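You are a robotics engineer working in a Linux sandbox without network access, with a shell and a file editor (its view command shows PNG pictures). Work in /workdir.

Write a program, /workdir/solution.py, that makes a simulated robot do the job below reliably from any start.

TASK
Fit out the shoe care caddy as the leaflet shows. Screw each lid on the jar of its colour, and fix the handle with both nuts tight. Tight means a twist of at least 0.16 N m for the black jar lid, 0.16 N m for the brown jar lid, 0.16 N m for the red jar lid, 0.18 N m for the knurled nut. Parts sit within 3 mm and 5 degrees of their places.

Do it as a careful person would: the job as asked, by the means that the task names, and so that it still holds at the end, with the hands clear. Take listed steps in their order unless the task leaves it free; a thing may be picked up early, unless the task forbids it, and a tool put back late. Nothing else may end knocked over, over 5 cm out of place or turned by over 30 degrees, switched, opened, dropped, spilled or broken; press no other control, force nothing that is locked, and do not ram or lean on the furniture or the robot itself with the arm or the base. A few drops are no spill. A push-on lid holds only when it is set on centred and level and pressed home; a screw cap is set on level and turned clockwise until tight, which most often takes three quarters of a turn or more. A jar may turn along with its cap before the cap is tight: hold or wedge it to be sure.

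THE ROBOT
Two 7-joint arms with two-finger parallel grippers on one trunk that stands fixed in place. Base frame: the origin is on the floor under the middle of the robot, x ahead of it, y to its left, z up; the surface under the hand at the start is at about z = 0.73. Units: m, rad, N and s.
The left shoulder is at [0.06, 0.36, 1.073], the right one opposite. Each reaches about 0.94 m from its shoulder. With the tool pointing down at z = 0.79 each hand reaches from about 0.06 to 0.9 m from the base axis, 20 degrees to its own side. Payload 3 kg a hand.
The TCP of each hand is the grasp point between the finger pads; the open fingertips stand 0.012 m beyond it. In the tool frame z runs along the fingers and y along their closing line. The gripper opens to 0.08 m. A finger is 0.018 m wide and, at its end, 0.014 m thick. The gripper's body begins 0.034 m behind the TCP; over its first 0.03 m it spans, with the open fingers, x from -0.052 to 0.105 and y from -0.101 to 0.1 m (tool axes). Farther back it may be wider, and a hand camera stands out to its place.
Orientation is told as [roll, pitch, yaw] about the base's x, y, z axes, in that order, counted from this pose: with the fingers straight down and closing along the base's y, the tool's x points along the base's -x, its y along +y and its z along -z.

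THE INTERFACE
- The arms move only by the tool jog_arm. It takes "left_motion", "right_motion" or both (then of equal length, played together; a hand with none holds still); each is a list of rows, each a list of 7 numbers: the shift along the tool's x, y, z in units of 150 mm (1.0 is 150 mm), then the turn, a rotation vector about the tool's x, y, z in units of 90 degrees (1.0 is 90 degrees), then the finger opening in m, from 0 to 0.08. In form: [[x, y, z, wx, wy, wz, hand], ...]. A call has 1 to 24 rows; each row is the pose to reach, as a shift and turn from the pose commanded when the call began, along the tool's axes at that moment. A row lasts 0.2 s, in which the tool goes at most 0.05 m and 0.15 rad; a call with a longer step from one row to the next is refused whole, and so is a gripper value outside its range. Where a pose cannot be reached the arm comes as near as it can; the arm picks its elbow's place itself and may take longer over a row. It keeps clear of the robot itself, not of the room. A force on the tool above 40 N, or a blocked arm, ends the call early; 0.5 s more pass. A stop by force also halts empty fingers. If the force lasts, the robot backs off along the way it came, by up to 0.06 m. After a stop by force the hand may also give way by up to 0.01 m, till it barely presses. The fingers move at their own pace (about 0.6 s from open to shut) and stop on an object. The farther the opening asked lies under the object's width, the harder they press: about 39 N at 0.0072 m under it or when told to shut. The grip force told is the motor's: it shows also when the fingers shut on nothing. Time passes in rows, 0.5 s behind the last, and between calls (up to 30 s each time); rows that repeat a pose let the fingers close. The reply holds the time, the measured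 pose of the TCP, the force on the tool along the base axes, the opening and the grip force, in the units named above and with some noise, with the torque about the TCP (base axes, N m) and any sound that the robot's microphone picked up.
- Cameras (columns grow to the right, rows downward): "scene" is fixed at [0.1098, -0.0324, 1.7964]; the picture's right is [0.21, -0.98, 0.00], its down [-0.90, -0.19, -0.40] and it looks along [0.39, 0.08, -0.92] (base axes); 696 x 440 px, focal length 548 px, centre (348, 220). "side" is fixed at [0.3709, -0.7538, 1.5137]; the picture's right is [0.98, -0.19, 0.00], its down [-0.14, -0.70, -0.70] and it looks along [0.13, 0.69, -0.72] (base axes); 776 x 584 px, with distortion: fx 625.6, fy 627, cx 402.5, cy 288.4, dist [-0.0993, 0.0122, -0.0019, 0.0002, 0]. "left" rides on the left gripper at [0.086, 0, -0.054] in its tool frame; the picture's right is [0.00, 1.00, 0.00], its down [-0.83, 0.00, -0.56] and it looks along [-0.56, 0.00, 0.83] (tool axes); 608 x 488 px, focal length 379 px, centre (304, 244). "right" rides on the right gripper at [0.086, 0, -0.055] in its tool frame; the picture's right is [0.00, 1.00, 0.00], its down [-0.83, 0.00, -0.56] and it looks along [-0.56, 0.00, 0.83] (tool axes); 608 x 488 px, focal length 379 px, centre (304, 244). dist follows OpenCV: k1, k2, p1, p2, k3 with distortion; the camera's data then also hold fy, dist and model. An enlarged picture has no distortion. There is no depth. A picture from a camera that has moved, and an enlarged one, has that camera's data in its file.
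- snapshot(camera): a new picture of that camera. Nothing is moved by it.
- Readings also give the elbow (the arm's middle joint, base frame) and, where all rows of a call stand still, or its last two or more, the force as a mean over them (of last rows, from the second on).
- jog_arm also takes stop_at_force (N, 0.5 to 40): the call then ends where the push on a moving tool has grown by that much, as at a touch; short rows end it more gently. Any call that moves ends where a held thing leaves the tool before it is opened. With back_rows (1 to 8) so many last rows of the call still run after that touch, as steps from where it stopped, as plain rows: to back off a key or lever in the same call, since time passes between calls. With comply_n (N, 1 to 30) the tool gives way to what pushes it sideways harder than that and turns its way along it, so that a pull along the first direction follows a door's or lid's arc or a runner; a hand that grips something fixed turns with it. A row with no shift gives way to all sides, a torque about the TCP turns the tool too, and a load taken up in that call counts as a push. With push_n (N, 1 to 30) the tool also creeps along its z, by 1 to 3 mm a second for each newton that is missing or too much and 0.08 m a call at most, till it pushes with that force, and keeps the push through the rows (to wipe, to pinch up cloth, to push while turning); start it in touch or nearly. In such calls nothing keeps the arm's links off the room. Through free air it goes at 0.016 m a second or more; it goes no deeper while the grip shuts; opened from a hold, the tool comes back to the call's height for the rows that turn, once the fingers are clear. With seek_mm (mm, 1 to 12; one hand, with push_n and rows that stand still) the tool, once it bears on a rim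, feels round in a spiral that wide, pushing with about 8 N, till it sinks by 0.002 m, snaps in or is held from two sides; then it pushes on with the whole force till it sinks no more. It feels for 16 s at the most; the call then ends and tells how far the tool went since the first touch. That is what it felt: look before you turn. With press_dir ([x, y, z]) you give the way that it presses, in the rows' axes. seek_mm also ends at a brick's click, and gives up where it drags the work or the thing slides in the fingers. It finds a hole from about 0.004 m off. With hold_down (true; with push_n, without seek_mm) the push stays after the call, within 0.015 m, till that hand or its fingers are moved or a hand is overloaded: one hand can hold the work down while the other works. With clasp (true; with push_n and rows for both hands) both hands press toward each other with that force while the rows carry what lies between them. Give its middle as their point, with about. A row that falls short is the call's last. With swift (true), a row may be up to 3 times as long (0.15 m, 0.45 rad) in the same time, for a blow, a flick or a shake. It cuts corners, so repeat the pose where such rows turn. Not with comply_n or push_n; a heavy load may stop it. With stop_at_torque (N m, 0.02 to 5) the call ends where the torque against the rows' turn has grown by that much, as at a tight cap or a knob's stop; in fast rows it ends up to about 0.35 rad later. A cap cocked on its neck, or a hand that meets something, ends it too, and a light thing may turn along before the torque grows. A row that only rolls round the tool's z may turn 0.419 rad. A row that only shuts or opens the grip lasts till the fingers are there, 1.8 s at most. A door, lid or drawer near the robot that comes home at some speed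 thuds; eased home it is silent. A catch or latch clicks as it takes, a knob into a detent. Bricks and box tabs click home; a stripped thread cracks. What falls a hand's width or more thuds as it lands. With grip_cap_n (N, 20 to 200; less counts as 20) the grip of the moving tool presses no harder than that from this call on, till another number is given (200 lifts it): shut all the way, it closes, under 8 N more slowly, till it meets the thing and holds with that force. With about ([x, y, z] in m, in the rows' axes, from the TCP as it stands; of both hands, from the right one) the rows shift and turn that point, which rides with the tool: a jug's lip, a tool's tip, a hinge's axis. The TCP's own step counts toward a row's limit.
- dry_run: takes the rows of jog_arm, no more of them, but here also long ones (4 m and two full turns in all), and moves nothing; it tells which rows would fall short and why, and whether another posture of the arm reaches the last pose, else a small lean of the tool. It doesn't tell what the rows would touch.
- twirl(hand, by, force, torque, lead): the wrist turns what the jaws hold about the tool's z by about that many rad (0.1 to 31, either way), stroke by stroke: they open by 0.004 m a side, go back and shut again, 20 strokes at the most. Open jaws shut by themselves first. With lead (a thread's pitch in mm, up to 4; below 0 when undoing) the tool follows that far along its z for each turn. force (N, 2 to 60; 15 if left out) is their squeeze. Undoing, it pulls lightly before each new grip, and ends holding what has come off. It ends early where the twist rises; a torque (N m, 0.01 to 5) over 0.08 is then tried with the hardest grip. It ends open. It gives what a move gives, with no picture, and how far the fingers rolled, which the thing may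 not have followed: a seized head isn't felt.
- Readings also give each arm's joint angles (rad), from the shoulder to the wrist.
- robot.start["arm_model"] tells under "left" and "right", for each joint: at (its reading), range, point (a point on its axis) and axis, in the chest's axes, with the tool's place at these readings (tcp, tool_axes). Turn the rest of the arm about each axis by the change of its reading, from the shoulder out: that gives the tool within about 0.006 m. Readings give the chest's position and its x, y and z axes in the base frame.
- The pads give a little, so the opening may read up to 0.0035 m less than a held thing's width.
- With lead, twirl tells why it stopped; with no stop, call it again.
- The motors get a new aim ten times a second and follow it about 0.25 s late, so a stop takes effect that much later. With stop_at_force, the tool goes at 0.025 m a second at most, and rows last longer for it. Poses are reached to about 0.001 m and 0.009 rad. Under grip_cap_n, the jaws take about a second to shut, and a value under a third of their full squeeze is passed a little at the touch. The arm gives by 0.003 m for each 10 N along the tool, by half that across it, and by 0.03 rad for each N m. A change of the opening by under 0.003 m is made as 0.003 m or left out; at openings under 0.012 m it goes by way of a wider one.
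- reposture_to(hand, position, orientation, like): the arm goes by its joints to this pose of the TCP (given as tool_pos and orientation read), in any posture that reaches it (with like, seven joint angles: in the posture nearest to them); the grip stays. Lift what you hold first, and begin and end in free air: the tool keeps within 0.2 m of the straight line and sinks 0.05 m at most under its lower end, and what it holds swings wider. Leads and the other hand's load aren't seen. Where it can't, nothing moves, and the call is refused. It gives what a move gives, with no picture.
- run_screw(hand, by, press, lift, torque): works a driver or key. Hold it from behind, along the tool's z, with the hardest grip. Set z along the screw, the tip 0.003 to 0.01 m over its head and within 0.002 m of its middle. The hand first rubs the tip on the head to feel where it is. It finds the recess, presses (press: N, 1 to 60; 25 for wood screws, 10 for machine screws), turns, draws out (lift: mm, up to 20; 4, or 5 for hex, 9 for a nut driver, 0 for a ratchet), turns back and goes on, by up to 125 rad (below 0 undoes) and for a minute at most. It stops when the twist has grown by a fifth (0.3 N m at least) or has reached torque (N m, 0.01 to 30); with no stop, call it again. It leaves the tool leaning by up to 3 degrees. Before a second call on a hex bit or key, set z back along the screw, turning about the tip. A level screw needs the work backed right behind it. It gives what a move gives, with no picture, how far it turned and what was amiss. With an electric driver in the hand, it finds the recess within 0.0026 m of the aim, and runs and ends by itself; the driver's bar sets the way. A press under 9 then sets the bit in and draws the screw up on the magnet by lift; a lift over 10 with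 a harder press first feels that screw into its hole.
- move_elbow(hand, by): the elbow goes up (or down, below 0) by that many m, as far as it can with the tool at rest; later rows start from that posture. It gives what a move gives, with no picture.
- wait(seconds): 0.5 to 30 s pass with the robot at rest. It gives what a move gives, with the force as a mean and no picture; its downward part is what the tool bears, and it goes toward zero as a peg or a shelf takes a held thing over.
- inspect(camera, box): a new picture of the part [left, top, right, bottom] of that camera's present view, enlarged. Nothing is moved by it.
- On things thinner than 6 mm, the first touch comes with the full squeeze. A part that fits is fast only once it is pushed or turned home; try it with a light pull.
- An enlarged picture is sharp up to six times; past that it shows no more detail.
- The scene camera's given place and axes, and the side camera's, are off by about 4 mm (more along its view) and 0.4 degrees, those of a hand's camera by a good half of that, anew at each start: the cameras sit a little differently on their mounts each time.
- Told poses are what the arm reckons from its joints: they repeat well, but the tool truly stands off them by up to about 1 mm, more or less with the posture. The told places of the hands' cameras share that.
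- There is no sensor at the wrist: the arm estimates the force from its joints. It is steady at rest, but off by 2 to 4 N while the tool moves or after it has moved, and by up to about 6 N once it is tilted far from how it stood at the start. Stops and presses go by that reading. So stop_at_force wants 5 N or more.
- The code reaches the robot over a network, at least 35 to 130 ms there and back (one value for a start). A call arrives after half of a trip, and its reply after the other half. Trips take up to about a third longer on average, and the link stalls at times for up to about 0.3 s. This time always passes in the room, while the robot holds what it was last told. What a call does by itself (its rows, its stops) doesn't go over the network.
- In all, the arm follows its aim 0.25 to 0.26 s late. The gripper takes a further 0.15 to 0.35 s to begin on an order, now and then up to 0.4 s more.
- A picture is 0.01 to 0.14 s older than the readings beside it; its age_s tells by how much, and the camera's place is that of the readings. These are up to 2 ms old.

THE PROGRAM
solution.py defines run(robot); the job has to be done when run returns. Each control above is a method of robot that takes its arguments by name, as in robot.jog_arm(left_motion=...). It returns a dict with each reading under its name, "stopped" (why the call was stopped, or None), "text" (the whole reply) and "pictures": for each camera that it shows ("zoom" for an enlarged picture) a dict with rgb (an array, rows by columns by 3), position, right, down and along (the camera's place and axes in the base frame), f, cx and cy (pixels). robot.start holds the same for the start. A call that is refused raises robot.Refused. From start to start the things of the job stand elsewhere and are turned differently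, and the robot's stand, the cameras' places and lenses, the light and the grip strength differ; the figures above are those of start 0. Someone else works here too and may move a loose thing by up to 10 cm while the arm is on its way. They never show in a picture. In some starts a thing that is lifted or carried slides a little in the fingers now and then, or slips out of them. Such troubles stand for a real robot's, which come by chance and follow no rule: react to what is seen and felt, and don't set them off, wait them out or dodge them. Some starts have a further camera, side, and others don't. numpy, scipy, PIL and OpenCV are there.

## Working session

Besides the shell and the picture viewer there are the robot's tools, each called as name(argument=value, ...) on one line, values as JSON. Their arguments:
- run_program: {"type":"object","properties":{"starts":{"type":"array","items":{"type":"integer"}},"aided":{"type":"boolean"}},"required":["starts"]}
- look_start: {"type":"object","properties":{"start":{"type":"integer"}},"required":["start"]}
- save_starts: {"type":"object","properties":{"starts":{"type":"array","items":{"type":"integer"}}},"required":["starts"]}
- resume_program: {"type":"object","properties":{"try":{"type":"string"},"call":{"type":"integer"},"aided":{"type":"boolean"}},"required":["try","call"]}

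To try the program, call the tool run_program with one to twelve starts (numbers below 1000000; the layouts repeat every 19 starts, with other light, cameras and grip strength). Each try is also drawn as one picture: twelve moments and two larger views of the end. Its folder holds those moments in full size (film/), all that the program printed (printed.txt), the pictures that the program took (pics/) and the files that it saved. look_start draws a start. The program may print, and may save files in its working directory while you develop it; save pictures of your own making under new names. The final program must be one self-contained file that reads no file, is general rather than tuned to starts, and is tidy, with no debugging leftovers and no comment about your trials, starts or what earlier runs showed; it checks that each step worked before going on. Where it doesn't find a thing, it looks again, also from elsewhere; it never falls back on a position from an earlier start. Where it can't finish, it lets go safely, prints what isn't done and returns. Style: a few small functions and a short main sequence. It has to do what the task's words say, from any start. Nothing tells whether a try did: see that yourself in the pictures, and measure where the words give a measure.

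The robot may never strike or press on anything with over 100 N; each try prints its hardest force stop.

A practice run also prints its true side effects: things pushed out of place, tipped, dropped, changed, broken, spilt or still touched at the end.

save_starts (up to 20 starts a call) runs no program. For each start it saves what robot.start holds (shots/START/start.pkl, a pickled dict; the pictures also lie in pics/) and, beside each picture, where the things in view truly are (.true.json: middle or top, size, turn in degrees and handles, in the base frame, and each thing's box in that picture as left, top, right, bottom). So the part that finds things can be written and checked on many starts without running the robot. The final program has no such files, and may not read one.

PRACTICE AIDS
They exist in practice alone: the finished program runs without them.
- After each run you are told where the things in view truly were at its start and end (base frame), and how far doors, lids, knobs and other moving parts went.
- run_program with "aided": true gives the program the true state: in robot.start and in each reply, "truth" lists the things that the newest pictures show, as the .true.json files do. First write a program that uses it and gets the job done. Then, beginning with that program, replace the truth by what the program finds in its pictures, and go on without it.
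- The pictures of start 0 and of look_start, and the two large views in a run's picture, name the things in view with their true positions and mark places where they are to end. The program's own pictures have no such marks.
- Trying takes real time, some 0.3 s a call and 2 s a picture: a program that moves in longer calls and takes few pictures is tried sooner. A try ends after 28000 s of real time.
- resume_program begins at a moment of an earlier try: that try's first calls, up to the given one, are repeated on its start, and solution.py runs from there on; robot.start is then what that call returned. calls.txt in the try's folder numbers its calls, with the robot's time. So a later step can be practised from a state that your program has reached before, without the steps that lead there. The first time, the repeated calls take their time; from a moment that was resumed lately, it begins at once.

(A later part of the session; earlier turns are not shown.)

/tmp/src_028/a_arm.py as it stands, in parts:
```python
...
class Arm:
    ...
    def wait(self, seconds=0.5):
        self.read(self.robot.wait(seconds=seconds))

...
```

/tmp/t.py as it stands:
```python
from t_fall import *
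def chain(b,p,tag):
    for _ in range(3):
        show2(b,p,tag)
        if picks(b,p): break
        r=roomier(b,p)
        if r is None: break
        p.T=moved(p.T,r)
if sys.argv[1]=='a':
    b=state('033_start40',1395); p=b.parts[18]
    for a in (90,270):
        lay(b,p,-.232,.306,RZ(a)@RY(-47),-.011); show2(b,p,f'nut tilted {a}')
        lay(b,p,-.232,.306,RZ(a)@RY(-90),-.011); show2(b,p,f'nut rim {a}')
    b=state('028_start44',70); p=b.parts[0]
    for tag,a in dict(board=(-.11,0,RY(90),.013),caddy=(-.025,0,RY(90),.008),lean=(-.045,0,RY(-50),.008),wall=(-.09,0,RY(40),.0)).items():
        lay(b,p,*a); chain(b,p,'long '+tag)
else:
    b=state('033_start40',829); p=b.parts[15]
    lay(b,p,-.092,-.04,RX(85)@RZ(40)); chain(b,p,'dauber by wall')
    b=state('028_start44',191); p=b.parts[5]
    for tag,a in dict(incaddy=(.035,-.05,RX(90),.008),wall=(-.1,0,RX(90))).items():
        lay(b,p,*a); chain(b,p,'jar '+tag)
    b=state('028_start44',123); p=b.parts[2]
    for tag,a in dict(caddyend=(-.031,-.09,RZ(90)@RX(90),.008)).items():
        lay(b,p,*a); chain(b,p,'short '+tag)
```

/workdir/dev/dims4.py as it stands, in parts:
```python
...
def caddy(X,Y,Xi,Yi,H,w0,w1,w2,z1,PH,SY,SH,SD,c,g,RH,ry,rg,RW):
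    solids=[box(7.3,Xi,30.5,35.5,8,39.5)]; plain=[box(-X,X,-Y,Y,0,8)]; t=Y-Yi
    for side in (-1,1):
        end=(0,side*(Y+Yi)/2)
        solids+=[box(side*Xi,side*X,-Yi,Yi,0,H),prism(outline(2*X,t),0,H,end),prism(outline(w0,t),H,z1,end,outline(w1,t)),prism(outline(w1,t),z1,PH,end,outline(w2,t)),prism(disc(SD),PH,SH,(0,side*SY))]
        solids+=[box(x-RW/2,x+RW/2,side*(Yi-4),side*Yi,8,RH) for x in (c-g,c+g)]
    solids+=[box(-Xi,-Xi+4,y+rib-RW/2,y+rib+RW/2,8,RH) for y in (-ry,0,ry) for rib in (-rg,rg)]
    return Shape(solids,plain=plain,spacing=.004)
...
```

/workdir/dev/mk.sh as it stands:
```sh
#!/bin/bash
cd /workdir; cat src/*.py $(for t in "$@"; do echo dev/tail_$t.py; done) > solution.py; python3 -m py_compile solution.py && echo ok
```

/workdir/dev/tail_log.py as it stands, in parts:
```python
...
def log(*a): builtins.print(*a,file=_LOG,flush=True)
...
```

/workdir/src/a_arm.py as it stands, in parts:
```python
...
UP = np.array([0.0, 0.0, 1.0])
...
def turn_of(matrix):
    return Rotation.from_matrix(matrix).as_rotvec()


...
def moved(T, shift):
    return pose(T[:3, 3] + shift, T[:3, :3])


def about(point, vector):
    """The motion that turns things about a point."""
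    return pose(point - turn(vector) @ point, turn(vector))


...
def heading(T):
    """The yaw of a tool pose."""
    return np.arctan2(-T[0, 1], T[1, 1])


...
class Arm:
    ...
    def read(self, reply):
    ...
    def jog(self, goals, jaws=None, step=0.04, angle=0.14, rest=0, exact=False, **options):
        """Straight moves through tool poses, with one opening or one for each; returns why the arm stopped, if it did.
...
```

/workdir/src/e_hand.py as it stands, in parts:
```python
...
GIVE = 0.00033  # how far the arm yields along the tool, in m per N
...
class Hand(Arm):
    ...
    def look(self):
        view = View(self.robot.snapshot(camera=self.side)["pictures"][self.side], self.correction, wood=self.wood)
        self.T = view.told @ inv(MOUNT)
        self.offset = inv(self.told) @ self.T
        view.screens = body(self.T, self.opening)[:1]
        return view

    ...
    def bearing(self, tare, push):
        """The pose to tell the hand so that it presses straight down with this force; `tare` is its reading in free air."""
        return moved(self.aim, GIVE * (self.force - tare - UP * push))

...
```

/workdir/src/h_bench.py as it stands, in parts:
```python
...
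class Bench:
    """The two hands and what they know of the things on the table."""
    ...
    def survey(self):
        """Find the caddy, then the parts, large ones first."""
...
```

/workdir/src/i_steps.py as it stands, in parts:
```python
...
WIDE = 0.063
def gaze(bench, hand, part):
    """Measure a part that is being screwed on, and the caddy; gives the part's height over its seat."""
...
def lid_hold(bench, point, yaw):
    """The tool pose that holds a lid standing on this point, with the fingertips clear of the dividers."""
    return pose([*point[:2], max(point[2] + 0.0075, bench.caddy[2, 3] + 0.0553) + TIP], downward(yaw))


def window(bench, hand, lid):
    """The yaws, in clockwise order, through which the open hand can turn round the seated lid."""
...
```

run_program(starts=[105,106,107,108])

```text
start 105: the program ran to its end; ended at 1956 s after 898 calls; force stops 0; side effects: none; picture: runs/037_start105/film.png
truly, at the start (base frame, m): long divider middle [0.491, -0.059, 0.763], turned -90.0 degrees; short divider middle [0.523, -0.264, 0.763], turned -90.0 degrees; short divider middle [0.523, -0.306, 0.763], turned -90.0 degrees; short divider middle [0.523, -0.348, 0.763], turned -90.0 degrees; black cream jar middle [0.745, 0.303, 0.761], turned 34.0 degrees; black cream dauber middle [0.438, -0.284, 0.789], turned -90.0 degrees; brown cream jar middle [0.591, 0.325, 0.766], turned -50.0 degrees; brown cream dauber middle [0.438, -0.339, 0.789], turned -90.0 degrees; red cream jar middle [0.5, 0.305, 0.766], turned 76.0 degrees; red cream dauber middle [0.438, -0.394, 0.789], turned -90.0 degrees; dauber block middle [0.777, -0.069, 0.752], turned -151.0 degrees; shine sponge middle [0.749, -0.295, 0.76], turned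 7.0 degrees; horsehair brush middle [0.652, -0.406, 0.763], turned -6.0 degrees; caddy handle middle [0.435, -0.059, 0.748], turned -90.0 degrees; black jar lid middle [0.709, 0.152, 0.748], turned -113.0 degrees; brown jar lid middle [0.588, 0.186, 0.748], turned -90.0 degrees
truly, at the end (base frame, m): long divider middle [0.617, -0.049, 0.771], turned -91.0 degrees; short divider middle [0.586, 0.021, 0.771], turned -91.0 degrees; short divider middle [0.584, -0.048, 0.771], turned -91.0 degrees; short divider middle [0.583, -0.117, 0.771], turned 88.0 degrees; black cream jar middle [0.586, 0.054, 0.774], turned 114.0 degrees; black cream dauber middle [0.653, 0.069, 0.809], turned -76.0 degrees; brown cream jar middle [0.585, -0.014, 0.774], turned 131.0 degrees; brown cream dauber middle [0.651, 0.036, 0.809], turned -68.0 degrees; red cream jar middle [0.584, -0.084, 0.774], turned 160.0 degrees; red cream dauber middle [0.651, 0.003, 0.809], turned -46.0 degrees; dauber block middle [0.651, 0.036, 0.771], turned -92.0 degrees; shine sponge middle [0.583, -0.153, 0.773], turned -2.0 degrees; horsehair brush middle [0.647, -0.103, 0.771], turned -90.0 degrees; caddy handle middle [0.615, -0.048, 0.866], turned -91.0 degrees; black jar lid middle [0.586, 0.054, 0.795], turned -141.0 degrees; brown jar lid middle [0.585, -0.014, 0.795], turned -46.0 degrees
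1535s; long divider: 0.5/0.1 | short divider: 1.7/0.7 | short divider: 0.6/0.8 | the short divider did not get there: stopped in row 5 (right hand): the held thing left th | short divider: 0.4/0.2 | black jar: 0.5/0.0 | brown jar: 0.2/0.0 | red jar: 1.5/0.0 | black lid: 0.3/0.0 | brown lid: 0.5/0.0 | red lid: 0.8/0.0 | nudge [-0.9  3.8  0.3] [0.  0.1 0.5] | sponge: 0.8/0.2 | the brush did not get there: stopped in row 6 (right hand): the held thing left the tool;  | nudge [ 1.7  0.9 -0.1] [ 0.   0.1 -0.4] | brush: 1.6/0.5 | dauber block: 0.9/0.3 | black dauber: 1.4/0.0 | brown dauber: 1.7/0.0 | red dauber: 0.5/0.0 | handle: 0.4/0.2 | nut: 0.8/0.0 | nut: 0.7/0.0

start 106: the program ran to its end; ended at 1851 s after 898 calls; force stops 0; side effects: none; picture: runs/037_start106/film.png
truly, at the start (base frame, m): long divider middle [0.391, -0.059, 0.763], turned -90.0 degrees; short divider middle [0.423, -0.264, 0.763], turned -90.0 degrees; short divider middle [0.423, -0.306, 0.763], turned -90.0 degrees; short divider middle [0.423, -0.348, 0.763], turned -90.0 degrees; black cream jar middle [0.578, 0.286, 0.766], turned -90.0 degrees; black cream dauber middle [0.338, -0.284, 0.789], turned -90.0 degrees; brown cream jar middle [0.481, 0.298, 0.766], turned 3.0 degrees; brown cream dauber middle [0.338, -0.339, 0.789], turned -90.0 degrees; red cream jar middle [0.389, 0.318, 0.766], turned 37.0 degrees; red cream dauber middle [0.338, -0.394, 0.789], turned -90.0 degrees; dauber block middle [0.435, -0.428, 0.763], turned 2.0 degrees; shine sponge middle [0.653, -0.24, 0.759], turned 88.0 degrees; horsehair brush middle [0.613, -0.413, 0.763], turned 20.0 degrees; caddy handle middle [0.318, -0.09, 0.748], turned -99.0 degrees; black jar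 lid middle [0.642, 0.074, 0.743], turned 18.0 degrees; brown jar lid middle [0.488, 0.186, 0.748], turned -90.0 degrees
truly, at the end (base frame, m): long divider middle [0.519, -0.058, 0.771], turned -90.0 degrees; short divider middle [0.487, 0.011, 0.771], turned -90.0 degrees; short divider middle [0.487, -0.057, 0.771], turned -90.0 degrees; short divider middle [0.486, -0.126, 0.771], turned -90.0 degrees; black cream jar middle [0.487, 0.047, 0.774], turned 83.0 degrees; black cream dauber middle [0.551, 0.062, 0.809], turned -58.0 degrees; brown cream jar middle [0.487, -0.023, 0.774], turned -154.0 degrees; brown cream dauber middle [0.551, 0.03, 0.809], turned -42.0 degrees; red cream jar middle [0.486, -0.092, 0.774], turned 109.0 degrees; red cream dauber middle [0.551, -0.004, 0.809], turned -43.0 degrees; dauber block middle [0.551, 0.029, 0.771], turned 90.0 degrees; shine sponge middle [0.486, -0.162, 0.773], turned 89.0 degrees; horsehair brush middle [0.551, -0.109, 0.771], turned 90.0 degrees; caddy handle middle [0.516, -0.058, 0.866], turned -90.0 degrees; black jar lid middle [0.487, 0.047, 0.795], turned -52.0 degrees; brown jar lid middle [0.487, -0.023, 0.795], turned -15.0 degrees
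1491s; long divider: 0.3/0.2 | short divider: 1.4/0.6 | short divider: 0.4/0.4 | short divider: 0.3/0.1 | black jar: 0.6/0.0 | brown jar: 0.2/0.0 | red jar: 1.2/0.0 | black lid: 0.3/0.0 | the fingers did not close on the brown lid | brown lid: 0.5/0.0 | red lid: 0.8/0.0 | sponge: 1.8/0.5 | brush: 1.1/0.1 | dauber block: 0.9/0.1 | black dauber: 0.9/0.0 | brown dauber: 1.8/0.0 | red dauber: 1.3/0.0 | handle: 0.7/0.2 | nut: 1.3/0.0 | nut: 0.6/0.0

start 107: the program ran to its end; ended at 1665 s after 851 calls; force stops 0; side effects: none; picture: runs/037_start107/film.png
truly, at the start (base frame, m): long divider middle [0.541, -0.059, 0.763], turned -90.0 degrees; short divider middle [0.573, -0.264, 0.763], turned -90.0 degrees; short divider middle [0.573, -0.306, 0.763], turned -90.0 degrees; short divider middle [0.573, -0.348, 0.763], turned -90.0 degrees; black cream jar middle [0.791, 0.285, 0.761], turned 81.0 degrees; black cream dauber middle [0.488, -0.284, 0.789], turned -90.0 degrees; brown cream jar middle [0.671, 0.267, 0.766], turned -166.0 degrees; brown cream dauber middle [0.488, -0.339, 0.789], turned -90.0 degrees; red cream jar middle [0.486, 0.309, 0.766], turned -55.0 degrees; red cream dauber middle [0.488, -0.394, 0.789], turned -90.0 degrees; dauber block middle [0.658, -0.304, 0.763], turned -90.0 degrees; shine sponge middle [0.8, -0.219, 0.759], turned 1.0 degrees; horsehair brush middle [0.673, -0.411, 0.763], turned 0.0 degrees; caddy handle middle [0.485, -0.059, 0.748], turned -90.0 degrees; black jar lid middle [0.762, 0.158, 0.748], turned 116.0 degrees; brown jar lid middle [0.663, 0.166, 0.748], turned 104.0 degrees
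truly, at the end (base frame, m): long divider middle [0.669, -0.059, 0.771], turned -90.0 degrees; short divider middle [0.637, 0.01, 0.771], turned -90.0 degrees; short divider middle [0.636, -0.058, 0.771], turned -90.0 degrees; short divider middle [0.637, -0.127, 0.771], turned -90.0 degrees; black cream jar middle [0.637, 0.045, 0.774], turned -111.0 degrees; black cream dauber middle [0.702, 0.06, 0.809], turned -73.0 degrees; brown cream jar middle [0.637, -0.024, 0.774], turned 16.0 degrees; brown cream dauber middle [0.702, 0.027, 0.809], turned -62.0 degrees; red cream jar middle [0.636, -0.094, 0.774], turned 107.0 degrees; red cream dauber middle [0.701, -0.006, 0.809], turned -55.0 degrees; dauber block middle [0.701, 0.027, 0.771], turned -91.0 degrees; shine sponge middle [0.636, -0.162, 0.773], turned -90.0 degrees; horsehair brush middle [0.701, -0.111, 0.771], turned 90.0 degrees; caddy handle middle [0.667, -0.059, 0.866], turned -90.0 degrees; black jar lid middle [0.637, 0.045, 0.795], turned 90.0 degrees; brown jar lid middle [0.637, -0.024, 0.795], turned 149.0 degrees
1249s; long divider: 0.2/0.1 | short divider: 1.6/0.4 | short divider: 0.7/0.3 | short divider: 0.7/0.1 | black jar: 1.6/0.0 | brown jar: 0.4/0.0 | red jar: 0.7/0.0 | black lid: 0.2/0.0 | brown lid: 0.9/0.0 | red lid: 0.7/0.0 | nudge [-0.5 -4.   0.2] [ 0.1  0.1 -0.1] | nudge [-0.7 -2.6  0.8] [ 0.1  0.  -0.6] | nudge [-0.7 -1.7  0.6] [ 0.1 -0.  -1. ] | sponge: 0.9/0.1 | brush: 0.9/0.0 | dauber block: 0.2/0.4 | black dauber: 0.7/0.0 | brown dauber: 1.5/0.0 | red dauber: 0.3/0.0 | handle: 0.7/0.4 | nut: 0.7/0.0 | nut: 0.5/0.0

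start 108: the program ran to its end; ended at 1655 s after 819 calls; force stops 0; side effects: none; picture: runs/037_start108/film.png
truly, at the start (base frame, m): long divider middle [0.391, -0.009, 0.763], turned -90.0 degrees; short divider middle [0.423, -0.214, 0.763], turned -90.0 degrees; short divider middle [0.423, -0.256, 0.763], turned -90.0 degrees; short divider middle [0.423, -0.298, 0.763], turned -90.0 degrees; black cream jar middle [0.644, 0.315, 0.761], turned -153.0 degrees; black cream dauber middle [0.338, -0.234, 0.789], turned -90.0 degrees; brown cream jar middle [0.495, 0.366, 0.766], turned 44.0 degrees; brown cream dauber middle [0.338, -0.289, 0.789], turned -90.0 degrees; red cream jar middle [0.398, 0.336, 0.766], turned -90.0 degrees; red cream dauber middle [0.338, -0.344, 0.789], turned -90.0 degrees; dauber block middle [0.508, -0.254, 0.763], turned -90.0 degrees; shine sponge middle [0.668, -0.112, 0.754], turned -124.0 degrees; horsehair brush middle [0.523, -0.361, 0.763], turned 0.0 degrees; caddy handle middle [0.333, 0.015, 0.748], turned -90.0 degrees; black jar lid middle [0.585, 0.193, 0.748], turned -14.0 degrees; brown jar lid middle [0.488, 0.236, 0.748], turned -90.0 degrees
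truly, at the end (base frame, m): long divider middle [0.513, -0.003, 0.771], turned -93.0 degrees; short divider middle [0.484, 0.068, 0.771], turned -93.0 degrees; short divider middle [0.481, -0.001, 0.771], turned -93.0 degrees; short divider middle [0.478, -0.07, 0.771], turned -93.0 degrees; black cream jar middle [0.485, 0.103, 0.774], turned -36.0 degrees; black cream dauber middle [0.55, 0.114, 0.809], turned -59.0 degrees; brown cream jar middle [0.482, 0.033, 0.774], turned 177.0 degrees; brown cream dauber middle [0.549, 0.081, 0.809], turned -38.0 degrees; red cream jar middle [0.479, -0.035, 0.774], turned -9.0 degrees; red cream dauber middle [0.548, 0.048, 0.809], turned -55.0 degrees; dauber block middle [0.549, 0.081, 0.771], turned -93.0 degrees; shine sponge middle [0.475, -0.104, 0.773], turned 177.0 degrees; horsehair brush middle [0.543, -0.056, 0.771], turned 87.0 degrees; caddy handle middle [0.512, -0.002, 0.866], turned -93.0 degrees; black jar lid middle [0.485, 0.103, 0.795], turned 22.0 degrees; brown jar lid middle [0.482, 0.033, 0.795], turned -104.0 degrees
1308s; long divider: 0.3/0.1 | short divider: 1.4/0.3 | short divider: 1.5/0.2 | short divider: 1.5/0.2 | black jar: 1.6/0.0 | brown jar: 0.2/0.0 | red jar: 0.5/0.0 | black lid: 0.9/0.0 | brown lid: 0.7/0.0 | red lid: 0.9/0.0 | sponge: 0.8/0.3 | brush: 0.8/0.2 | dauber block: 0.7/0.2 | black dauber: 0.7/0.0 | brown dauber: 0.9/0.0 | red dauber: 0.7/0.0 | handle: 1.6/0.1 | nut: 1.0/0.0 | nut: 0.5/0.0
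```

View /workdir/runs/037_start105/film.png

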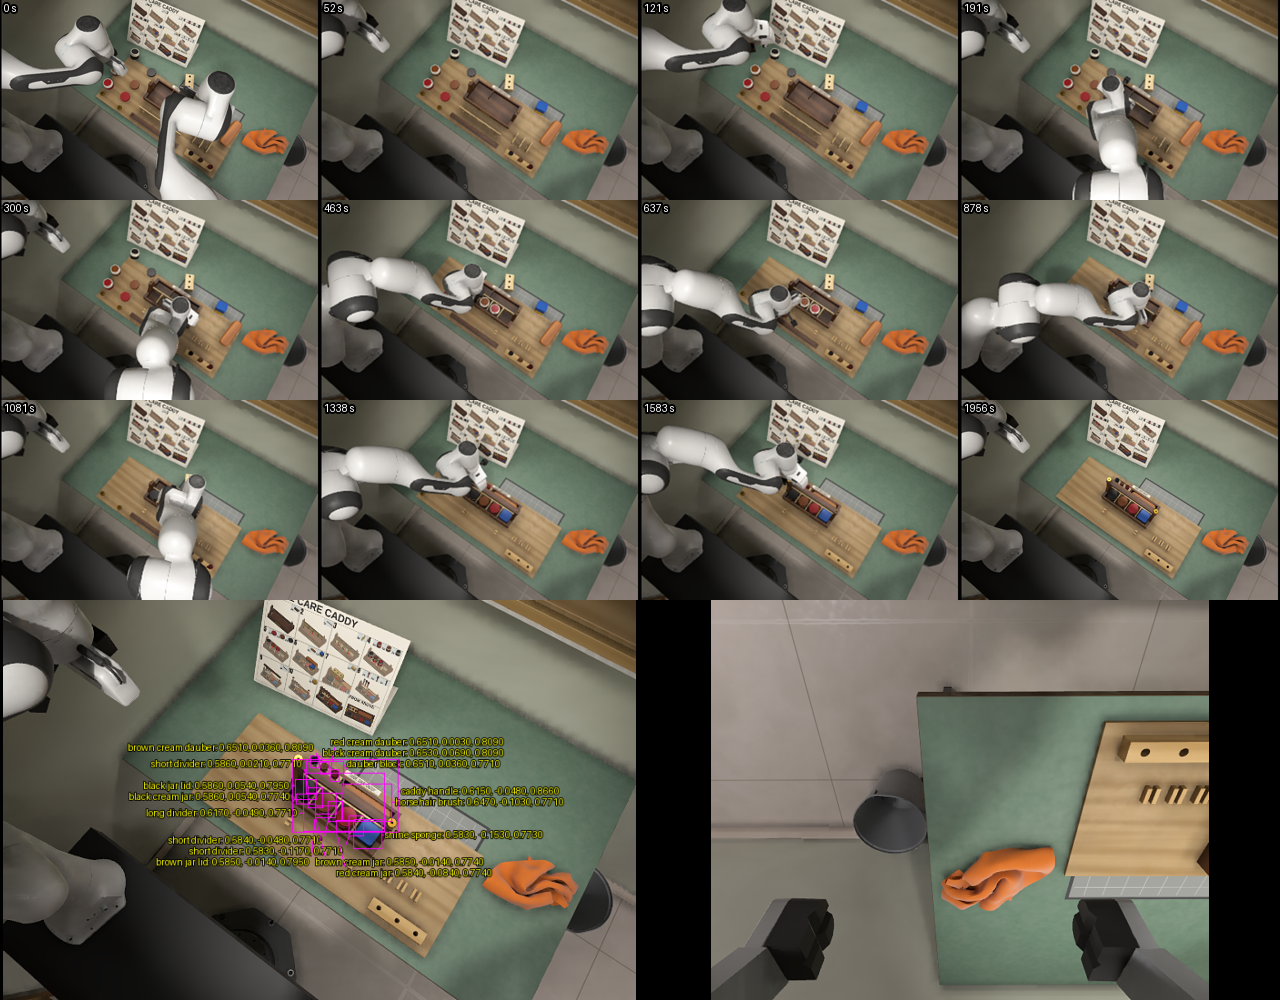

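```bash
cd /workdir; for s in 105 106 107 108; do echo == $s; ls runs/037_start$s | tr '\n' ' '; grep -c . runs/037_start$s/log.txt; grep -n "twirl" runs/037_start$s/log.txt | cut -c1-220 | tail -8; done
```

```text
== 105
calls.txt film film.png log.txt pics printed.txt solution.py st 1436
1328: #844 twirl l t=1628 [617.3  92.4 891.4] [-0.01 -0.   -2.72] F [1 0 1] Tz 0.06 op=37.9 {'by': 9.0} 
1335: #847 twirl l t=1668 [617.4  92.3 890.5] [ 0.    0.   -2.38] F [0 1 3] Tz 0.02 op=39.8 {'by': 9.0} the twist at the wrist rose to the torque asked for
1385: #875 twirl l t=1732 [ 618.7 -194.   894.8] [ 0.    0.   -2.62] F [-2  2  4] Tz -0.03 op=38.7 {'by': 5.0} 
1392: #878 twirl l t=1774 [ 617.6 -193.7  894.7] [-0.    0.01 -2.2 ] F [1 0 2] Tz -0.01 op=39.4 {'by': 9.0} 
1399: #881 twirl l t=1815 [ 615.2 -192.4  892.8] [-0.01  0.   -1.78] F [0 1 3] Tz -0.04 op=37.4 {'by': 9.0} 
1406: #884 twirl l t=1857 [ 614.4 -192.8  892. ] [-0.01  0.   -1.36] F [0 1 2] Tz -0.09 op=37.4 {'by': 9.0} 
1413: #887 twirl l t=1901 [ 612.4 -192.7  891.5] [0.  0.  1.9] F [0 1 4] Tz 0.03 op=36.6 {'by': 9.0} 
1420: #890 twirl l t=1947 [ 611.4 -192.1  890.8] [ 0.    0.   -0.77] F [2 4 3] Tz 0.12 op=38.7 {'by': 9.0} the twist at the wrist rose to the torque asked for
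== 106
calls.txt film film.png log.txt pics printed.txt solution.py st 1438
1297: #821 twirl l t=1479 [517.9  86.5 893.9] [ 0.   -0.    2.12] F [0 0 0] Tz -0.04 op=37.3 {'by': 9.0} 
1304: #824 twirl l t=1520 [517.   87.2 891.8] [ 0.01 -0.    2.53] F [-1  0  1] Tz 0.0 op=37.3 {'by': 9.0} 
1311: #827 twirl l t=1557 [518.4  87.8 890.7] [-0.  -0.  -2.8] F [-1  1 -1] Tz -0.09 op=37.0 {'by': 9.0} the twist at the wrist rose to the torque asked for
1394: #878 twirl r t=1678 [ 518.7 -200.1  896.9] [-0.    0.01  0.24] F [-2 -1  0] Tz -0.02 op=36.3 {'by': 5.0} 
1401: #881 twirl r t=1719 [ 518.5 -199.9  895.5] [-0.01  0.    0.67] F [0 0 0] Tz -0.12 op=37.3 {'by': 9.0} 
1408: #884 twirl r t=1760 [ 518.5 -199.9  893.3] [0.01 0.01 1.09] F [-1  0  1] Tz -0.12 op=36.3 {'by': 9.0} 
1415: #887 twirl r t=1802 [ 517.3 -200.6  892. ] [-0.   0.   1.5] F [-1 -1  0] Tz -0.09 op=36.3 {'by': 9.0} 
1422: #890 twirl r t=1842 [ 517.  -200.5  891.1] [ 0.  -0.   0.1] F [ 0  1 -1] Tz 0.06 op=37.3 {'by': 9.0} the twist at the wrist rose to the torque asked for
== 107
calls.txt film film.png log.txt pics printed.txt solution.py st 1356
1226: #778 twirl l t=1323 [667.6  85.4 893.3] [ 0.   -0.01 -1.26] F [-3  3  0] Tz 0.08 op=38.5 {'by': 9.0} 
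1233: #781 twirl l t=1355 [667.2  85.8 892. ] [-0.    0.    2.31] F [0 2 1] Tz -0.1 op=37.4 {'by': 9.0} 
1240: #784 twirl l t=1401 [667.3  86.  889.9] [-0.   -0.    2.98] F [ 1  2 -1] Tz -0.16 op=37.1 {'by': 9.0} the twist at the wrist rose to the torque asked for
1312: #831 twirl r t=1506 [ 668.5 -200.9  896.2] [0.   0.   1.05] F [0 0 0] Tz 0.01 op=36.4 {'by': 5.0} 
1319: #834 twirl r t=1538 [ 668.3 -201.3  894.2] [-0.   -0.   -1.67] F [-1  0  0] Tz -0.06 op=37.4 {'by': 9.0} 
1326: #837 twirl r t=1579 [ 667.6 -201.4  893.1] [-0.01 -0.   -1.25] F [-1  0  0] Tz -0.13 op=37.4 {'by': 9.0} 
1333: #840 twirl r t=1618 [ 667.2 -201.9  891.1] [-0.01  0.   -0.84] F [0 0 0] Tz 0.04 op=37.4 {'by': 9.0} 
1340: #843 twirl r t=1657 [ 667.3 -202.2  890.5] [ 0.   -0.   -0.11] F [-2 -1 -1] Tz -0.04 op=36.7 {'by': 9.0} the twist at the wrist rose to the torque asked for
== 108
calls.txt film film.png log.txt pics printed.txt solution.py st 1324
1216: #765 twirl l t=1356 [517.4 139.9 892.7] [ 0.   -0.01  2.36] F [ 0  2 -1] Tz -0.01 op=36.2 {'by': 9.0} 
1223: #768 twirl l t=1396 [517.6 140.9 891.2] [0.01 0.   2.76] F [-1  0 -1] Tz -0.08 op=36.2 {'by': 9.0} 
1230: #771 twirl l t=1434 [517.5 140.9 890.1] [ 0.01  0.   -3.04] F [-1  0 -1] Tz -0.15 op=36.7 {'by': 9.0} the twist at the wrist rose to the torque asked for
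1280: #799 twirl l t=1494 [ 510.8 -146.4  895.8] [ 0.   -0.   -2.39] F [-1  1 -1] Tz -0.11 op=38.3 {'by': 5.0} 
1287: #802 twirl l t=1534 [ 509.  -146.2  894.1] [ 0.01  0.01 -1.98] F [ 0  0 -1] Tz -0.02 op=37.3 {'by': 9.0} 
1294: #805 twirl l t=1575 [ 507.7 -145.9  893.4] [-0.01  0.01 -1.57] F [-1  0  0] Tz -0.02 op=36.2 {'by': 9.0} 
1301: #808 twirl l t=1607 [ 505.5 -145.9  891.6] [-0.    0.    1.99] F [-1  1 -2] Tz 0.08 op=36.2 {'by': 9.0} 
1308: #811 twirl l t=1645 [ 504.9 -146.3  890.8] [ 0.   -0.    2.71] F [-1  0 -1] Tz -0.09 op=36.6 {'by': 9.0} the twist at the wrist rose to the torque asked for
```

```bash
cd /workdir; for s in 105 106 107 108; do echo == $s; awk '/^STATE .* lid/{p=1; print} /^STATE .* sponge/{p=0} p && /Tz/{for(i=1;i<=NF;i++) if($i=="Tz") printf "%s%s ", $(i+1), (/stopped|torque/?"*":"")} p&&/height/{printf "[h%s] ",$2} p&&/^## /{print}' runs/037_start$s/log.txt; done; cat dev/ln.sh; grep -n "did not close on the brown" -B22 -A12 runs/037_start106/log.txt | cut -c1-200
```

```text
== 105
STATE 274 black lid
[h5.9] 0.05 -0.05 0.03 [h4.8] -0.06 0.02 -0.1 [h3.7] -0.05 -0.05 0.05 [h2.8] -0.12 0.1 0.0 [h1.9] -0.04 0.0 -0.04 [h0.9] 0.0 0.02 0.02 [h0.1] 0.09 0.09 0.04 [h0.1] 0.13 0.1 0.18 [h0.2] ## black lid: 0.3 mm and 0.0 degrees off its place
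STATE 381 brown lid
[h5.9] 0.03 -0.03 [h5.1] 0.04 -0.05 [h4.3] 0.06 -0.05 [h3.6] 0.07 0.05 [h2.7] 0.04 0.12 [h2.0] 0.02 -0.03 [h1.3] 0.05 0.02 [h0.4] 0.17 0.09 [h0.2] 0.08 0.15 [h0.2] -0.05 [h0.2] ## brown lid: 0.5 mm and 0.0 degrees off its place
STATE 475 red lid
[h6.2] 0.04 [h5.0] 0.04 [h3.8] 0.08 [h2.6] 0.05 [h1.3] 0.1 [h0.2] 0.09 [h0.2] 0.18 [h0.2] ## red lid: 0.8 mm and 0.0 degrees off its place
== 106
STATE 259 black lid
[h5.7] 0.13 0.09 0.02 [h4.8] 0.03 0.05 0.07 [h3.9] 0.01 0.13 -0.03 [h2.9] 0.12 0.02 0.07 [h2.0] 0.03 0.04 0.19 [h1.2] 0.19 -0.04 0.13 [h0.2] 0.01 0.11 0.18 [h0.1] -0.02 0.15 0.1 [h0.1] -0.01 [h0.1] ## black lid: 0.3 mm and 0.0 degrees off its place
STATE 370 brown lid
## the fingers did not close on the brown lid
[h5.7] -0.07 [h4.6] 0.09 [h3.3] 0.07 [h2.1] 0.15 [h0.8] 0.12 [h-0.0] 0.24 [h0.0] 0.33 [h0.0] [h0.2] 0.12 [h-0.1] 0.13 [h-0.2] -0.05 [h-0.2] ## brown lid: 0.5 mm and 0.0 degrees off its place
STATE 485 red lid
[h6.1] 0.04 [h5.0] -0.03 [h3.6] -0.07 [h2.5] 0.01 [h1.2] 0.02 [h0.4] 0.06 [h0.3] 0.16 [h0.2] -0.06 [h0.4] ## red lid: 0.8 mm and 0.0 degrees off its place
== 107
STATE 244 black lid
[h5.7] 0.02 0.03 0.02 [h4.7] -0.04 0.06 -0.02 [h3.7] 0.11 0.02 -0.01 [h2.7] -0.1 0.14 -0.06 [h1.7] 0.2 0.32 -0.06 [h0.8] 0.27 0.19 0.19 [h-0.0] 0.26 -0.06 0.05 [h-0.0] 0.1 0.09 0.07 [h-0.0] ## black lid: 0.2 mm and 0.0 degrees off its place
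STATE 351 brown lid
[h6.0] 0.16 0.18 [h5.0] 0.22 -0.05 [h4.2] 0.06 0.11 [h3.3] 0.13 0.13 [h2.2] 0.1 0.08 [h1.4] 0.22 -0.13 [h0.5] -0.02 0.28 [h0.3] 0.18 0.32* [h0.2] 0.16 [h0.2] ## brown lid: 0.9 mm and 0.0 degrees off its place
STATE 438 red lid
[h6.1] -0.07 [h4.9] 0.14 [h3.7] 0.1 [h2.4] 0.09 [h1.1] 0.08 [h0.2] 0.1 [h0.2] 0.12* [h0.1] ## red lid: 0.7 mm and 0.0 degrees off its place
== 108
STATE 246 black lid
[h5.6] 0.03 0.0 -0.05 [h4.7] -0.03 0.02 -0.01 [h3.8] -0.03 0.07 -0.04 [h2.9] -0.05 0.09 0.0 [h1.9] -0.08 0.01 -0.1 [h1.0] 0.03 -0.11 -0.06 [h-0.1] 0.08 0.09 0.0 [h-0.1] 0.12 0.2 0.03 [h-0.1] ## black lid: 0.9 mm and 0.0 degrees off its place
STATE 353 brown lid
[h6.0] 0.01 -0.01 0.05 [h4.9] 0.14 -0.05 0.05 [h3.8] -0.08 -0.11 0.02 [h2.7] 0.09 -0.04 0.05 [h1.4] 0.05 -0.02 0.09 [h0.3] 0.18 0.02 0.16 [h0.3] -0.05 0.07 0.1 [h0.2] -0.08 [h0.1] ## brown lid: 0.7 mm and 0.0 degrees off its place
STATE 454 red lid
[h6.0] 0.01 [h4.8] -0.01 [h3.6] -0.01 [h2.3] -0.02 [h1.0] -0.03* [h0.3] 0.04 [h0.4] 0.04 [h0.1] -0.11 [h0.1] -0.1 [h0.2] 0.01 [h0.2] ## red lid: 0.9 mm and 0.0 degrees off its place
#!/bin/bash
# ln.sh RUN 'a,bp;c,dp' width
sed -n "$2" /workdir/runs/$1*/log.txt | grep -v "look \(right\|left\)" | sed -e 's/jog_a //; s/stopped in row/row/; s/(\(right\|left\) hand)//; s/; the commanded.*//; s/  */ /g' -e "s/{'stop_at_force': \([0-9]*\)}/sf\1/; s/the force on the tool changed.*/TOUCH/" | cut -c1-${3:-170}
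543-   fit LID n=1 r=6 share=0.76 [-0.1  0.3  0.1 -0.4 -3.1  0. ]
544-   height 0.1
545- #367 jog_a l t=613 [488.8  45.3 857.9] [ 0.    0.   -1.45] F [ 0  1 -1] op=62.4  
546- #368 look left
547- #369 jog_a l t=615 [489.1  45.9 928.1] [ 0.    0.   -1.45] F [1 1 0] op=62.4  
548- #370 look left
549-   fit CADDY n=2 r=2 share=0.84 [ 0.1  0.1 -0.1  2.9  0.4 -0.1]
550-   fit LID n=2 r=6 share=0.76 [-0.  -0.   0.  -0.2  0.1 22.6]
551-   fit LID n=2 r=6 share=0.76 [-0.3  0.4  0.9 -1.1 13.  14.5]
552-## black lid: 0.3 mm and 0.0 degrees off its place
553-STATE 370 brown lid
554-== brown lid left insert cost=1.9 hold=0.00 w=0.055 take [ -30.  246.   20.   -7.   -8. 1257.] put [ -30.   34.   70.    2.    2. 1250.] 1s
555- #371 jog_a l t=618 [488.8  45.8 970. ] [ 0.    0.   -1.45] F [ 0  2 -1] op=69.6  
556- #372 repos l t=622 [488.2 186.9 970.2] [-0.01 -0.    1.26] F [ 0  1 -1] op=69.6  
557- #373 jog_a l t=623 [487.  187.5 881.3] [-0.01 -0.    1.25] F [1 1 1] op=69.6  
558- #374 look left
559- #375 jog_a l t=624 [489.3 187.  821.5] [-0.01 -0.    1.25] F [ 0 -1  1] op=69.6  
560- #376 look left
561-   fit LID n=2 r=6 share=0.81 [ -0.6  -0.6  -0.1   0.1  -0.1 -44.8]
562-   fit LID n=2 r=6 share=0.85 [ -0.    0.4  -1.9  21.9 -14.6  -5.9]
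563- #377 jog_a l t=628 [488.9 186.7 760.9] [-0.    0.    1.22] F [0 0 1] op=69.6 {'stop_at_force': 8} 
564- #378 jog_a l t=630 [488.9 186.7 760.9] [-0.    0.    1.22] F [0 0 1] op=0.0  
565:## the fingers did not close on the brown lid
566- #379 jog_a r t=631 [ 329.9 -659.9 1119.9] [0. 0. 0.] F [ 0 -1  0] op=79.9  
567- #380 jog_a l t=633 [488.9 186.8 760.9] [-0.    0.    1.22] F [0 0 1] op=0.0  
568- #381 jog_a l t=634 [488.9 186.7 760.9] [-0.    0.    1.22] F [0 0 1] op=7.9  
569- #382 jog_a l t=637 [488.6 186.5 820.9] [-0.    0.    1.22] F [1 0 1] op=7.9 {'stop_at_force': 15} 
570- #383 jog_a l t=639 [488.9 186.2 970. ] [-0.    0.    1.21] F [ 1 -1  0] op=7.9  
571- #384 repos l t=640 [471.6 152.4 970.4] [-0.  -0.   1.1] F [1 0 0] op=7.9  
572- #385 jog_a l t=641 [470.8 152.2 948.8] [0.  0.  1.1] F [0 0 0] op=7.9  
573- #386 look left
574- #387 repos l t=643 [544.5 186.3 970.2] [-0.   0.5 -0. ] F [0 0 1] op=7.9  
575- #388 jog_a l t=644 [542.7 187.  949. ] [-0.   0.5 -0. ] F [-1  1  0] op=7.9  
576- #389 look left
577- #390 repos l t=646 [450.4 187.  969.9] [-0.  0. -0.] F [1 0 1] op=7.9  
```

```bash
cd /workdir; ls runs | tr '\n' ' '; echo; for f in dev/tail_x*.py; do echo "=== $f"; head -c 1800 $f; done; sed -n 355,372p runs/037_start106/calls.txt | cut -c1-250
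```

```text
002_start0 003_start0 004_start0 005_start0 005_start1 005_start10 005_start5 006_start0 006_start1 006_start2 006_start3 006_start4 006_start5 006_start6 006_start7 006_start8 006_start9 007_start0 008_start0 009_start1 009_start2 009_start3 009_start4 009_start5 009_start6 009_start7 009_start8 009_start9 010_start10 010_start11 010_start12 010_start13 010_start14 010_start15 010_start16 010_start17 010_start18 010_start4 010_start8 011_start0 012_start0 013_start0 014_start0 015_start0 016_start0 017_start0 018_start0 019_start0 020_start0 021_start23 022_start20 022_start26 022_start29 022_start30 022_start31 022_start32 022_start37 023_start30 024_start38 024_start40 025_start38 025_start40 026_start38 027_start38 028_start41 028_start42 028_start43 028_start44 029_start57 029_start58 030_start59 030_start60 031_start76 031_start77 032_start30 032_start40 033_start40 034_start78 034_start96 035_start101 035_start102 035_start103 035_start104 036_start103 037_start105 037_start106 037_start107 037_start108 
=== dev/tail_x0.py

import pickle
LOG=open('log.txt','w')
np.set_printoptions(precision=4,suppress=True,linewidth=200)
def log(*a): print(*a,file=LOG,flush=True)
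def err(A,B): return np.r_[(A[:3,3]-B[:3,3])*1000,turn_of(A[:3,:3]@B[:3,:3].T)*1000].round(1)
def setup(robot,sides=('right','left')):
    H={s:Hand(robot,s) for s in ('left','right')}
    H['left'].swing(pose([0.42,0.33,1.12],downward(0)))
    ld=[t for t in robot.start['truth'] if t['name']=='long divider'][0]['centre']; x,y=ld[0]+.127,ld[1]
    for side in sides:
        A=H[side]; s=1 if side=='right' else -1
        vs=[A.look_from(pose([x+dx,y,z],downward(yaw,pitch))) for dx,z,yaw,pitch in ((-.04,.97,0,0),(-.03,.97,1.2*s,0),(-.03,.97,-1.0*s,0),(-0.01,.95,0,.55),(0.0,1.0,2.4*s,0.1))]
        A.caddy,sh=fit(CADDY,pose([x,y,.741]),vs,.003,(.01,.01,.004,.004,.004,.03),mount=(.002,.004)); A.correction=inv(vs[0].told)@vs[0].T
        log(side,sh,err(A.caddy,pose([x,y,.741])))
        A.swing(pose([0.42,-s*0.33,1.12],downward(0)))
    return H
def state(A): return f"t={A.reply['clock']:.1f} F={A.force.round(1)} M={A.torque.round(2)} open={A.opening*1000:.1f} grip={A.reply[A.side+'_finger_force']} stop={A.reply['stopped']}"
=== dev/tail_x1.py
def run(robot):
    H=setup(robot,('right',)); A=H['right']; C=A.caddy
    # touch test on the board
    p=place(C,[-.02,-.185,0]); A.jaws=0.0
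    A.look_from(pose(p+[-.14,0,.2],downward(0)))
    p=place(C,[-.143,-.30,0]); p=place(C,[-.0,-.0,0.008])
    A.look_from(pose(p+[0,-.02,.17],downward(np.pi/2))); A.jog(pose(p+[0,-.02,.02],downward(np.pi/2)),jaws=0.0); A.look(); log(state(A))
    A.jog(moved(A.T,[0,0,-.016]),step=.001,stop_at_force=5); log('touch',A.T[2,3]-p[2],state(A)); log(A.reply['text']); A.wait(); log(A.T[2,3]-p[2],state(A))
    A.jog(moved(A.T,[0,0,.15]),jaws=.04)
    # long divider
    P=C@pose([-.125,0,0]); G=pose([0,0,.040],downward(np.pi/2))
    vs=[A.look_from(moved(P@G,[0.0,0,.16]))]
    A.jog(moved(P@G,[0,0,.07]),rest=2); vs.append(A.look())
    P2,sh=fit(LONG,P,vs,.003,(.005,.005,.0005,.005,.005,.02)); log('long',sh,err(P2,P)); P=P2
    A.jog(P@G,jaws=.025); A.settle(P@G); log('settle',err(A.T,P@G))
    A.jog(A.T,jaws=0.0,rest=4); log('closed',err(A.T,P@G),state(A))
    v=A.look(); Q,sh=fit(LONG,P,[v],.002,(.002,.02)); log('in hand',sh,err(inv(A.T)@Q,inv(G)))
    A.jog(moved(A.T,[0,0,.06]),rest=1); log('lifted',state(A))
    v=A.look(); Q,sh=fit(LONG,A.T@inv(G),[v],.002,(.002,.02)); log('in hand',sh,err(inv(A.T)@Q,inv(G))); G=inv(Q)@A.T
    goal=C@pose([.004,0,.008])
    A.jog([moved(goal@G,[-.07,0,.052]),moved(goal@G,[-.07,0,.14]),moved(goal@G,[0,0,.14])],rest=2); v=A.look()
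    Q,sh=fit(LONG,A.T@inv(G),[v],.002,(.002,.02)); log('in hand',sh,err(inv(A.T)@Q,inv(G))); G=inv(Q)@A.T
    C2,sh=fit(CADDY,C,[v],.002,(.001,.001,.0005,.002,.002,.005),others=[(LONG,Q)]); log('caddy',sh,err(C2,C)); C=C2; goal=C@pose([.004,0,.008])
    askew=goal@pose([0,0,0],turn(UP*.25))@G
    A.jog([moved(askew,[0,0,.14]),moved(askew,[0,0,.038])],rest=1); log('askew',stat=== dev/tail_x2.py
import time
NAMES={'black jar':'black cream jar','brown jar':'brown cream jar','red jar':'red cream jar','black lid':'black jar lid','brown lid':'brown jar lid','brush':'horsehair brush','sponge':'shine sponge','handle':'caddy handle','black dauber':'black cream dauber','brown dauber':'brown cream dauber','red dauber':'red cream dauber'}
def seed(robot,parts):
    truth=list(robot.start['truth'])
    for p in parts:
        m=[t for t in truth if t['name']==NAMES.get(p.name,p.name)]
        if not m: continue
        t=m[0]; truth.remove(t); yaw=np.radians(t['yaw']+90)
        p.T=pose(t['centre'],turn(UP*yaw))@pose(-p.shape.middle)
def obst(C,parts,but=None): return [(BOARD,C),(TABLE,C),(CADDY,C),(RACK,C)]+[(p.shape,p.T) for p in parts if p is not but and p.T is not None]
def take_up(A,part,take,others):
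    A.jaws=min(part.width+.016,.08)
    if A.T[2,3]<.96: A.jog(moved(A.T,UP*(.97-A.T[2,3])))
    A.swing(moved(take,UP*max(.15,.97-take[2,3]))); A.jog(moved(take,UP*.15),rest=2); vs=[A.look()]
    A.jog(take@pose([0,0,-.06]),rest=2); vs.append(A.look())
    T,sh=fit(part.shape,part.T,vs,.005,(.005,.005,.002,.003,.003,.2),others); log(part.name,'seen',round(sh,2),err(T,part.T))
    take=T@inv(part.T)@take; part.T=T
    A.jog(take@pose([0,0,-.02])); A.jog(take,stop_at_force=8); log(' down',err(A.T,take),state(A)); 
    A.jog(A.T,jaws=0.0,rest=3); log(' shut',err(A.T,take),state(A))
    G=inv(part.T)@take
    A.jog(moved(A.T,UP*.06),rest=1); v=A.look()
    Q,sh=fit(part.shape,A.T@inv(G),[v],.002,(.002,.03)); log(' in hand',round(sh,2),err(inv(A.T)@Q,inv(G)),state(A))
    return G,inv(Q)@A.T
def bring(A,part,G,put,C,others,hover):
    A.glide(moved(put,UP*.14)); v=A.look()
    Q,sh=fit(part.shape,A.T@inv(G),[v],.002,(.002,.03)); log(' in hand',round(sh,2),err(inv(A.T)@Q,in=== dev/tail_x3.py
def run(robot):
    H,parts=resume(robot,'019_start0'); A=H['left']; C=A.caddy
    def see():
        v=A.look(); Q,sh=fit(NUT,pose(place(A.T,[0,0,.02])),[v],.002,(.001,.001,.004,.005,.005,.01)); log('nut',(place(inv(C),Q[:3,3])*1000).round(1),round(sh,2),(place(inv(A.T),Q[:3,3])*1000).round(1)); return Q
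    Q=see(); A.jog(pose(Q[:3,3]+UP*.018,downward(2.6)),rest=1)
    for k in range(2):
        A.read(robot.twirl(hand=A.side,by=31,force=15,torque=.25,lead=1.0)); log(state(A)); log([l for l in A.reply['text'].split('\n') if not l.startswith(('left_','right_','chest','clock'))]); Q=see()
    for th in (.15,.2,.25,.3,.35,.4):
        A.jog(pose(Q[:3,3]+UP*.018,downward(2.6)),jaws=.036,rest=1); A.jog(A.T,jaws=0,rest=2)
        A.jog(A.T@pose([0,0,0],turn(UP*.6)),angle=.04,stop_at_torque=th); log(th,2.6-np.arctan2(-A.T[0,1],A.T[1,1]),state(A)[:150]); A.jog(A.T,jaws=.036,rest=2)
    see(); log(tr(robot,'caddy handle'))
355 592.0 s jog_arm
356 594.4 s jog_arm
357 596.2 s jog_arm
358 599.0 s jog_arm
359 601.4 s jog_arm
360 603.2 s jog_arm
361 606.0 s jog_arm
362 606.1 s snapshot
363 608.4 s jog_arm
364 609.4 s jog_arm
365 611.8 s jog_arm
366 611.9 s snapshot
367 613.4 s jog_arm
368 613.5 s snapshot
369 614.9 s jog_arm
370 615.0 s snapshot
371 617.8 s jog_arm
372 621.8 s reposture_to
```

```bash
cd /workdir; ls runs/037_start106/st | tr '\n' ' '; cat > dev/tail_tight.py <<'E'

def _run(robot):
    b=Bench(robot); b.survey(); hand=b.left; lid=b.parts[7]
    hand.look()
    hand.jog(lid_hold(b,lid.T[:3,3]+UP*.03,heading(hand.T)),WIDE,rest=1); hand.jog(lid_hold(b,lid.T[:3,3],heading(hand.T)),WIDE,rest=1)
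    yaws=window(b,hand,lid); log(yaws)
    hand.jog([lid_hold(b, lid.T[:3, 3], yaw) for yaw in np.linspace(heading(hand.T), yaws[0], 3)], rest=1)
    gaze(b,hand,lid)
    for push,th in ((20,.16),(20,.2),(20,.24),(20,.28),(20,.32),(20,.36),(20,.4),(9,.16),(9,.22),(30,.35),(30,.45)):
        tare,seat=hand.force,(b.caddy@lid.spot)[:3,3]
        grip=lid_hold(b,lid.T[:3,3],yaws[0])
        hand.jog([grip,grip,grip,grip,moved(grip,-UP*GIVE*push)],[WIDE,0,0,0,0],step=.004,rest=1,exact=True)
        start=hand.bearing(tare,push); hand.jog(start,exact=True,rest=3); t0=hand.reply['left_wrist_torque'][2]; f0=hand.force-tare
        path=[about(start[:3,3],UP*a)@start for a in np.linspace(0,yaws[-1]-yaws[0],14)]
        st=hand.jog(path,rest=0,exact=True,stop_at_torque=th); t1=hand.reply['left_wrist_torque'][2]
        tb=-turn_of(hand.T[:3,:3]@start[:3,:3].T)[2]
        hand.read(robot.wait(seconds=2)); t2=hand.reply['left_wrist_torque'][2]
        log('TEST',push,th,'F',f0.round(1),'turned',round(tb,2),'Tz',t0,t1,t2,st)
        eased=hand.T
        hand.jog([eased,eased,eased,eased,lid_hold(b,lid.T[:3,3],yaws[0]-tb/2),lid_hold(b,lid.T[:3,3],yaws[0])],[0,0,WIDE,WIDE,WIDE,WIDE],rest=1,exact=True)
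        gaze(b,hand,lid)
E
echo 037_start106/st/370.pkl > dev/resume.txt; dev/mk.sh log tight
```

```text
112.pkl 136.pkl 160.pkl 184.pkl 211.pkl 235.pkl 259.pkl 37.pkl 370.pkl 398.pkl 485.pkl 547.pkl 565.pkl 589.pkl 613.pkl 637.pkl 653.pkl 684.pkl 70.pkl 711.pkl 750.pkl 765.pkl 792.pkl 832.pkl 88.pkl views_22.pkl views_37.pkl views_398.pkl views_55.pkl views_565.pkl views_653.pkl views_70.pkl views_750.pkl views_765.pkl views_88.pkl ok
```

resume_program(try="037_start106", call=370)

```text
start 106: the program ran to its end; ended at 756 s after 71 calls; force stops 3, the hardest at 40 N; side effects: none; picture: runs/038_start106/film.png
truly, at the start (base frame, m): long divider middle [0.391, -0.059, 0.763], turned -90.0 degrees; short divider middle [0.423, -0.264, 0.763], turned -90.0 degrees; short divider middle [0.423, -0.306, 0.763], turned -90.0 degrees; short divider middle [0.423, -0.348, 0.763], turned -90.0 degrees; black cream jar middle [0.578, 0.286, 0.766], turned -90.0 degrees; black cream dauber middle [0.338, -0.284, 0.789], turned -90.0 degrees; brown cream jar middle [0.481, 0.298, 0.766], turned 3.0 degrees; brown cream dauber middle [0.338, -0.339, 0.789], turned -90.0 degrees; red cream jar middle [0.389, 0.318, 0.766], turned 37.0 degrees; red cream dauber middle [0.338, -0.394, 0.789], turned -90.0 degrees; dauber block middle [0.435, -0.428, 0.763], turned 2.0 degrees; shine sponge middle [0.653, -0.24, 0.759], turned 88.0 degrees; horsehair brush middle [0.613, -0.413, 0.763], turned 20.0 degrees; caddy handle middle [0.318, -0.09, 0.748], turned -99.0 degrees; black jar lid middle [0.642, 0.074, 0.743], turned 18.0 degrees; brown jar lid middle [0.488, 0.186, 0.748], turned -90.0 degrees
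truly, at the end (base frame, m): long divider middle [0.522, -0.057, 0.771], turned -90.0 degrees; short divider middle [0.489, 0.012, 0.771], turned -90.0 degrees; short divider middle [0.489, -0.057, 0.771], turned -90.0 degrees; short divider middle [0.489, -0.126, 0.771], turned -90.0 degrees; black cream jar middle [0.492, 0.048, 0.774], turned -96.0 degrees; black cream dauber middle [0.338, -0.284, 0.789], turned -90.0 degrees; brown cream jar middle [0.489, -0.023, 0.774], turned -26.0 degrees; brown cream dauber middle [0.338, -0.339, 0.789], turned -90.0 degrees; red cream jar middle [0.49, -0.091, 0.774], turned 2.0 degrees; red cream dauber middle [0.338, -0.394, 0.789], turned -90.0 degrees; dauber block middle [0.435, -0.428, 0.763], turned 2.0 degrees; shine sponge middle [0.653, -0.24, 0.759], turned 88.0 degrees; horsehair brush middle [0.613, -0.413, 0.763], turned 20.0 degrees; caddy handle middle [0.318, -0.09, 0.748], turned -99.0 degrees; black jar lid middle [0.492, 0.048, 0.794], turned 124.0 degrees; brown jar lid middle [0.488, 0.186, 0.748], turned -90.0 degrees
160s;
```

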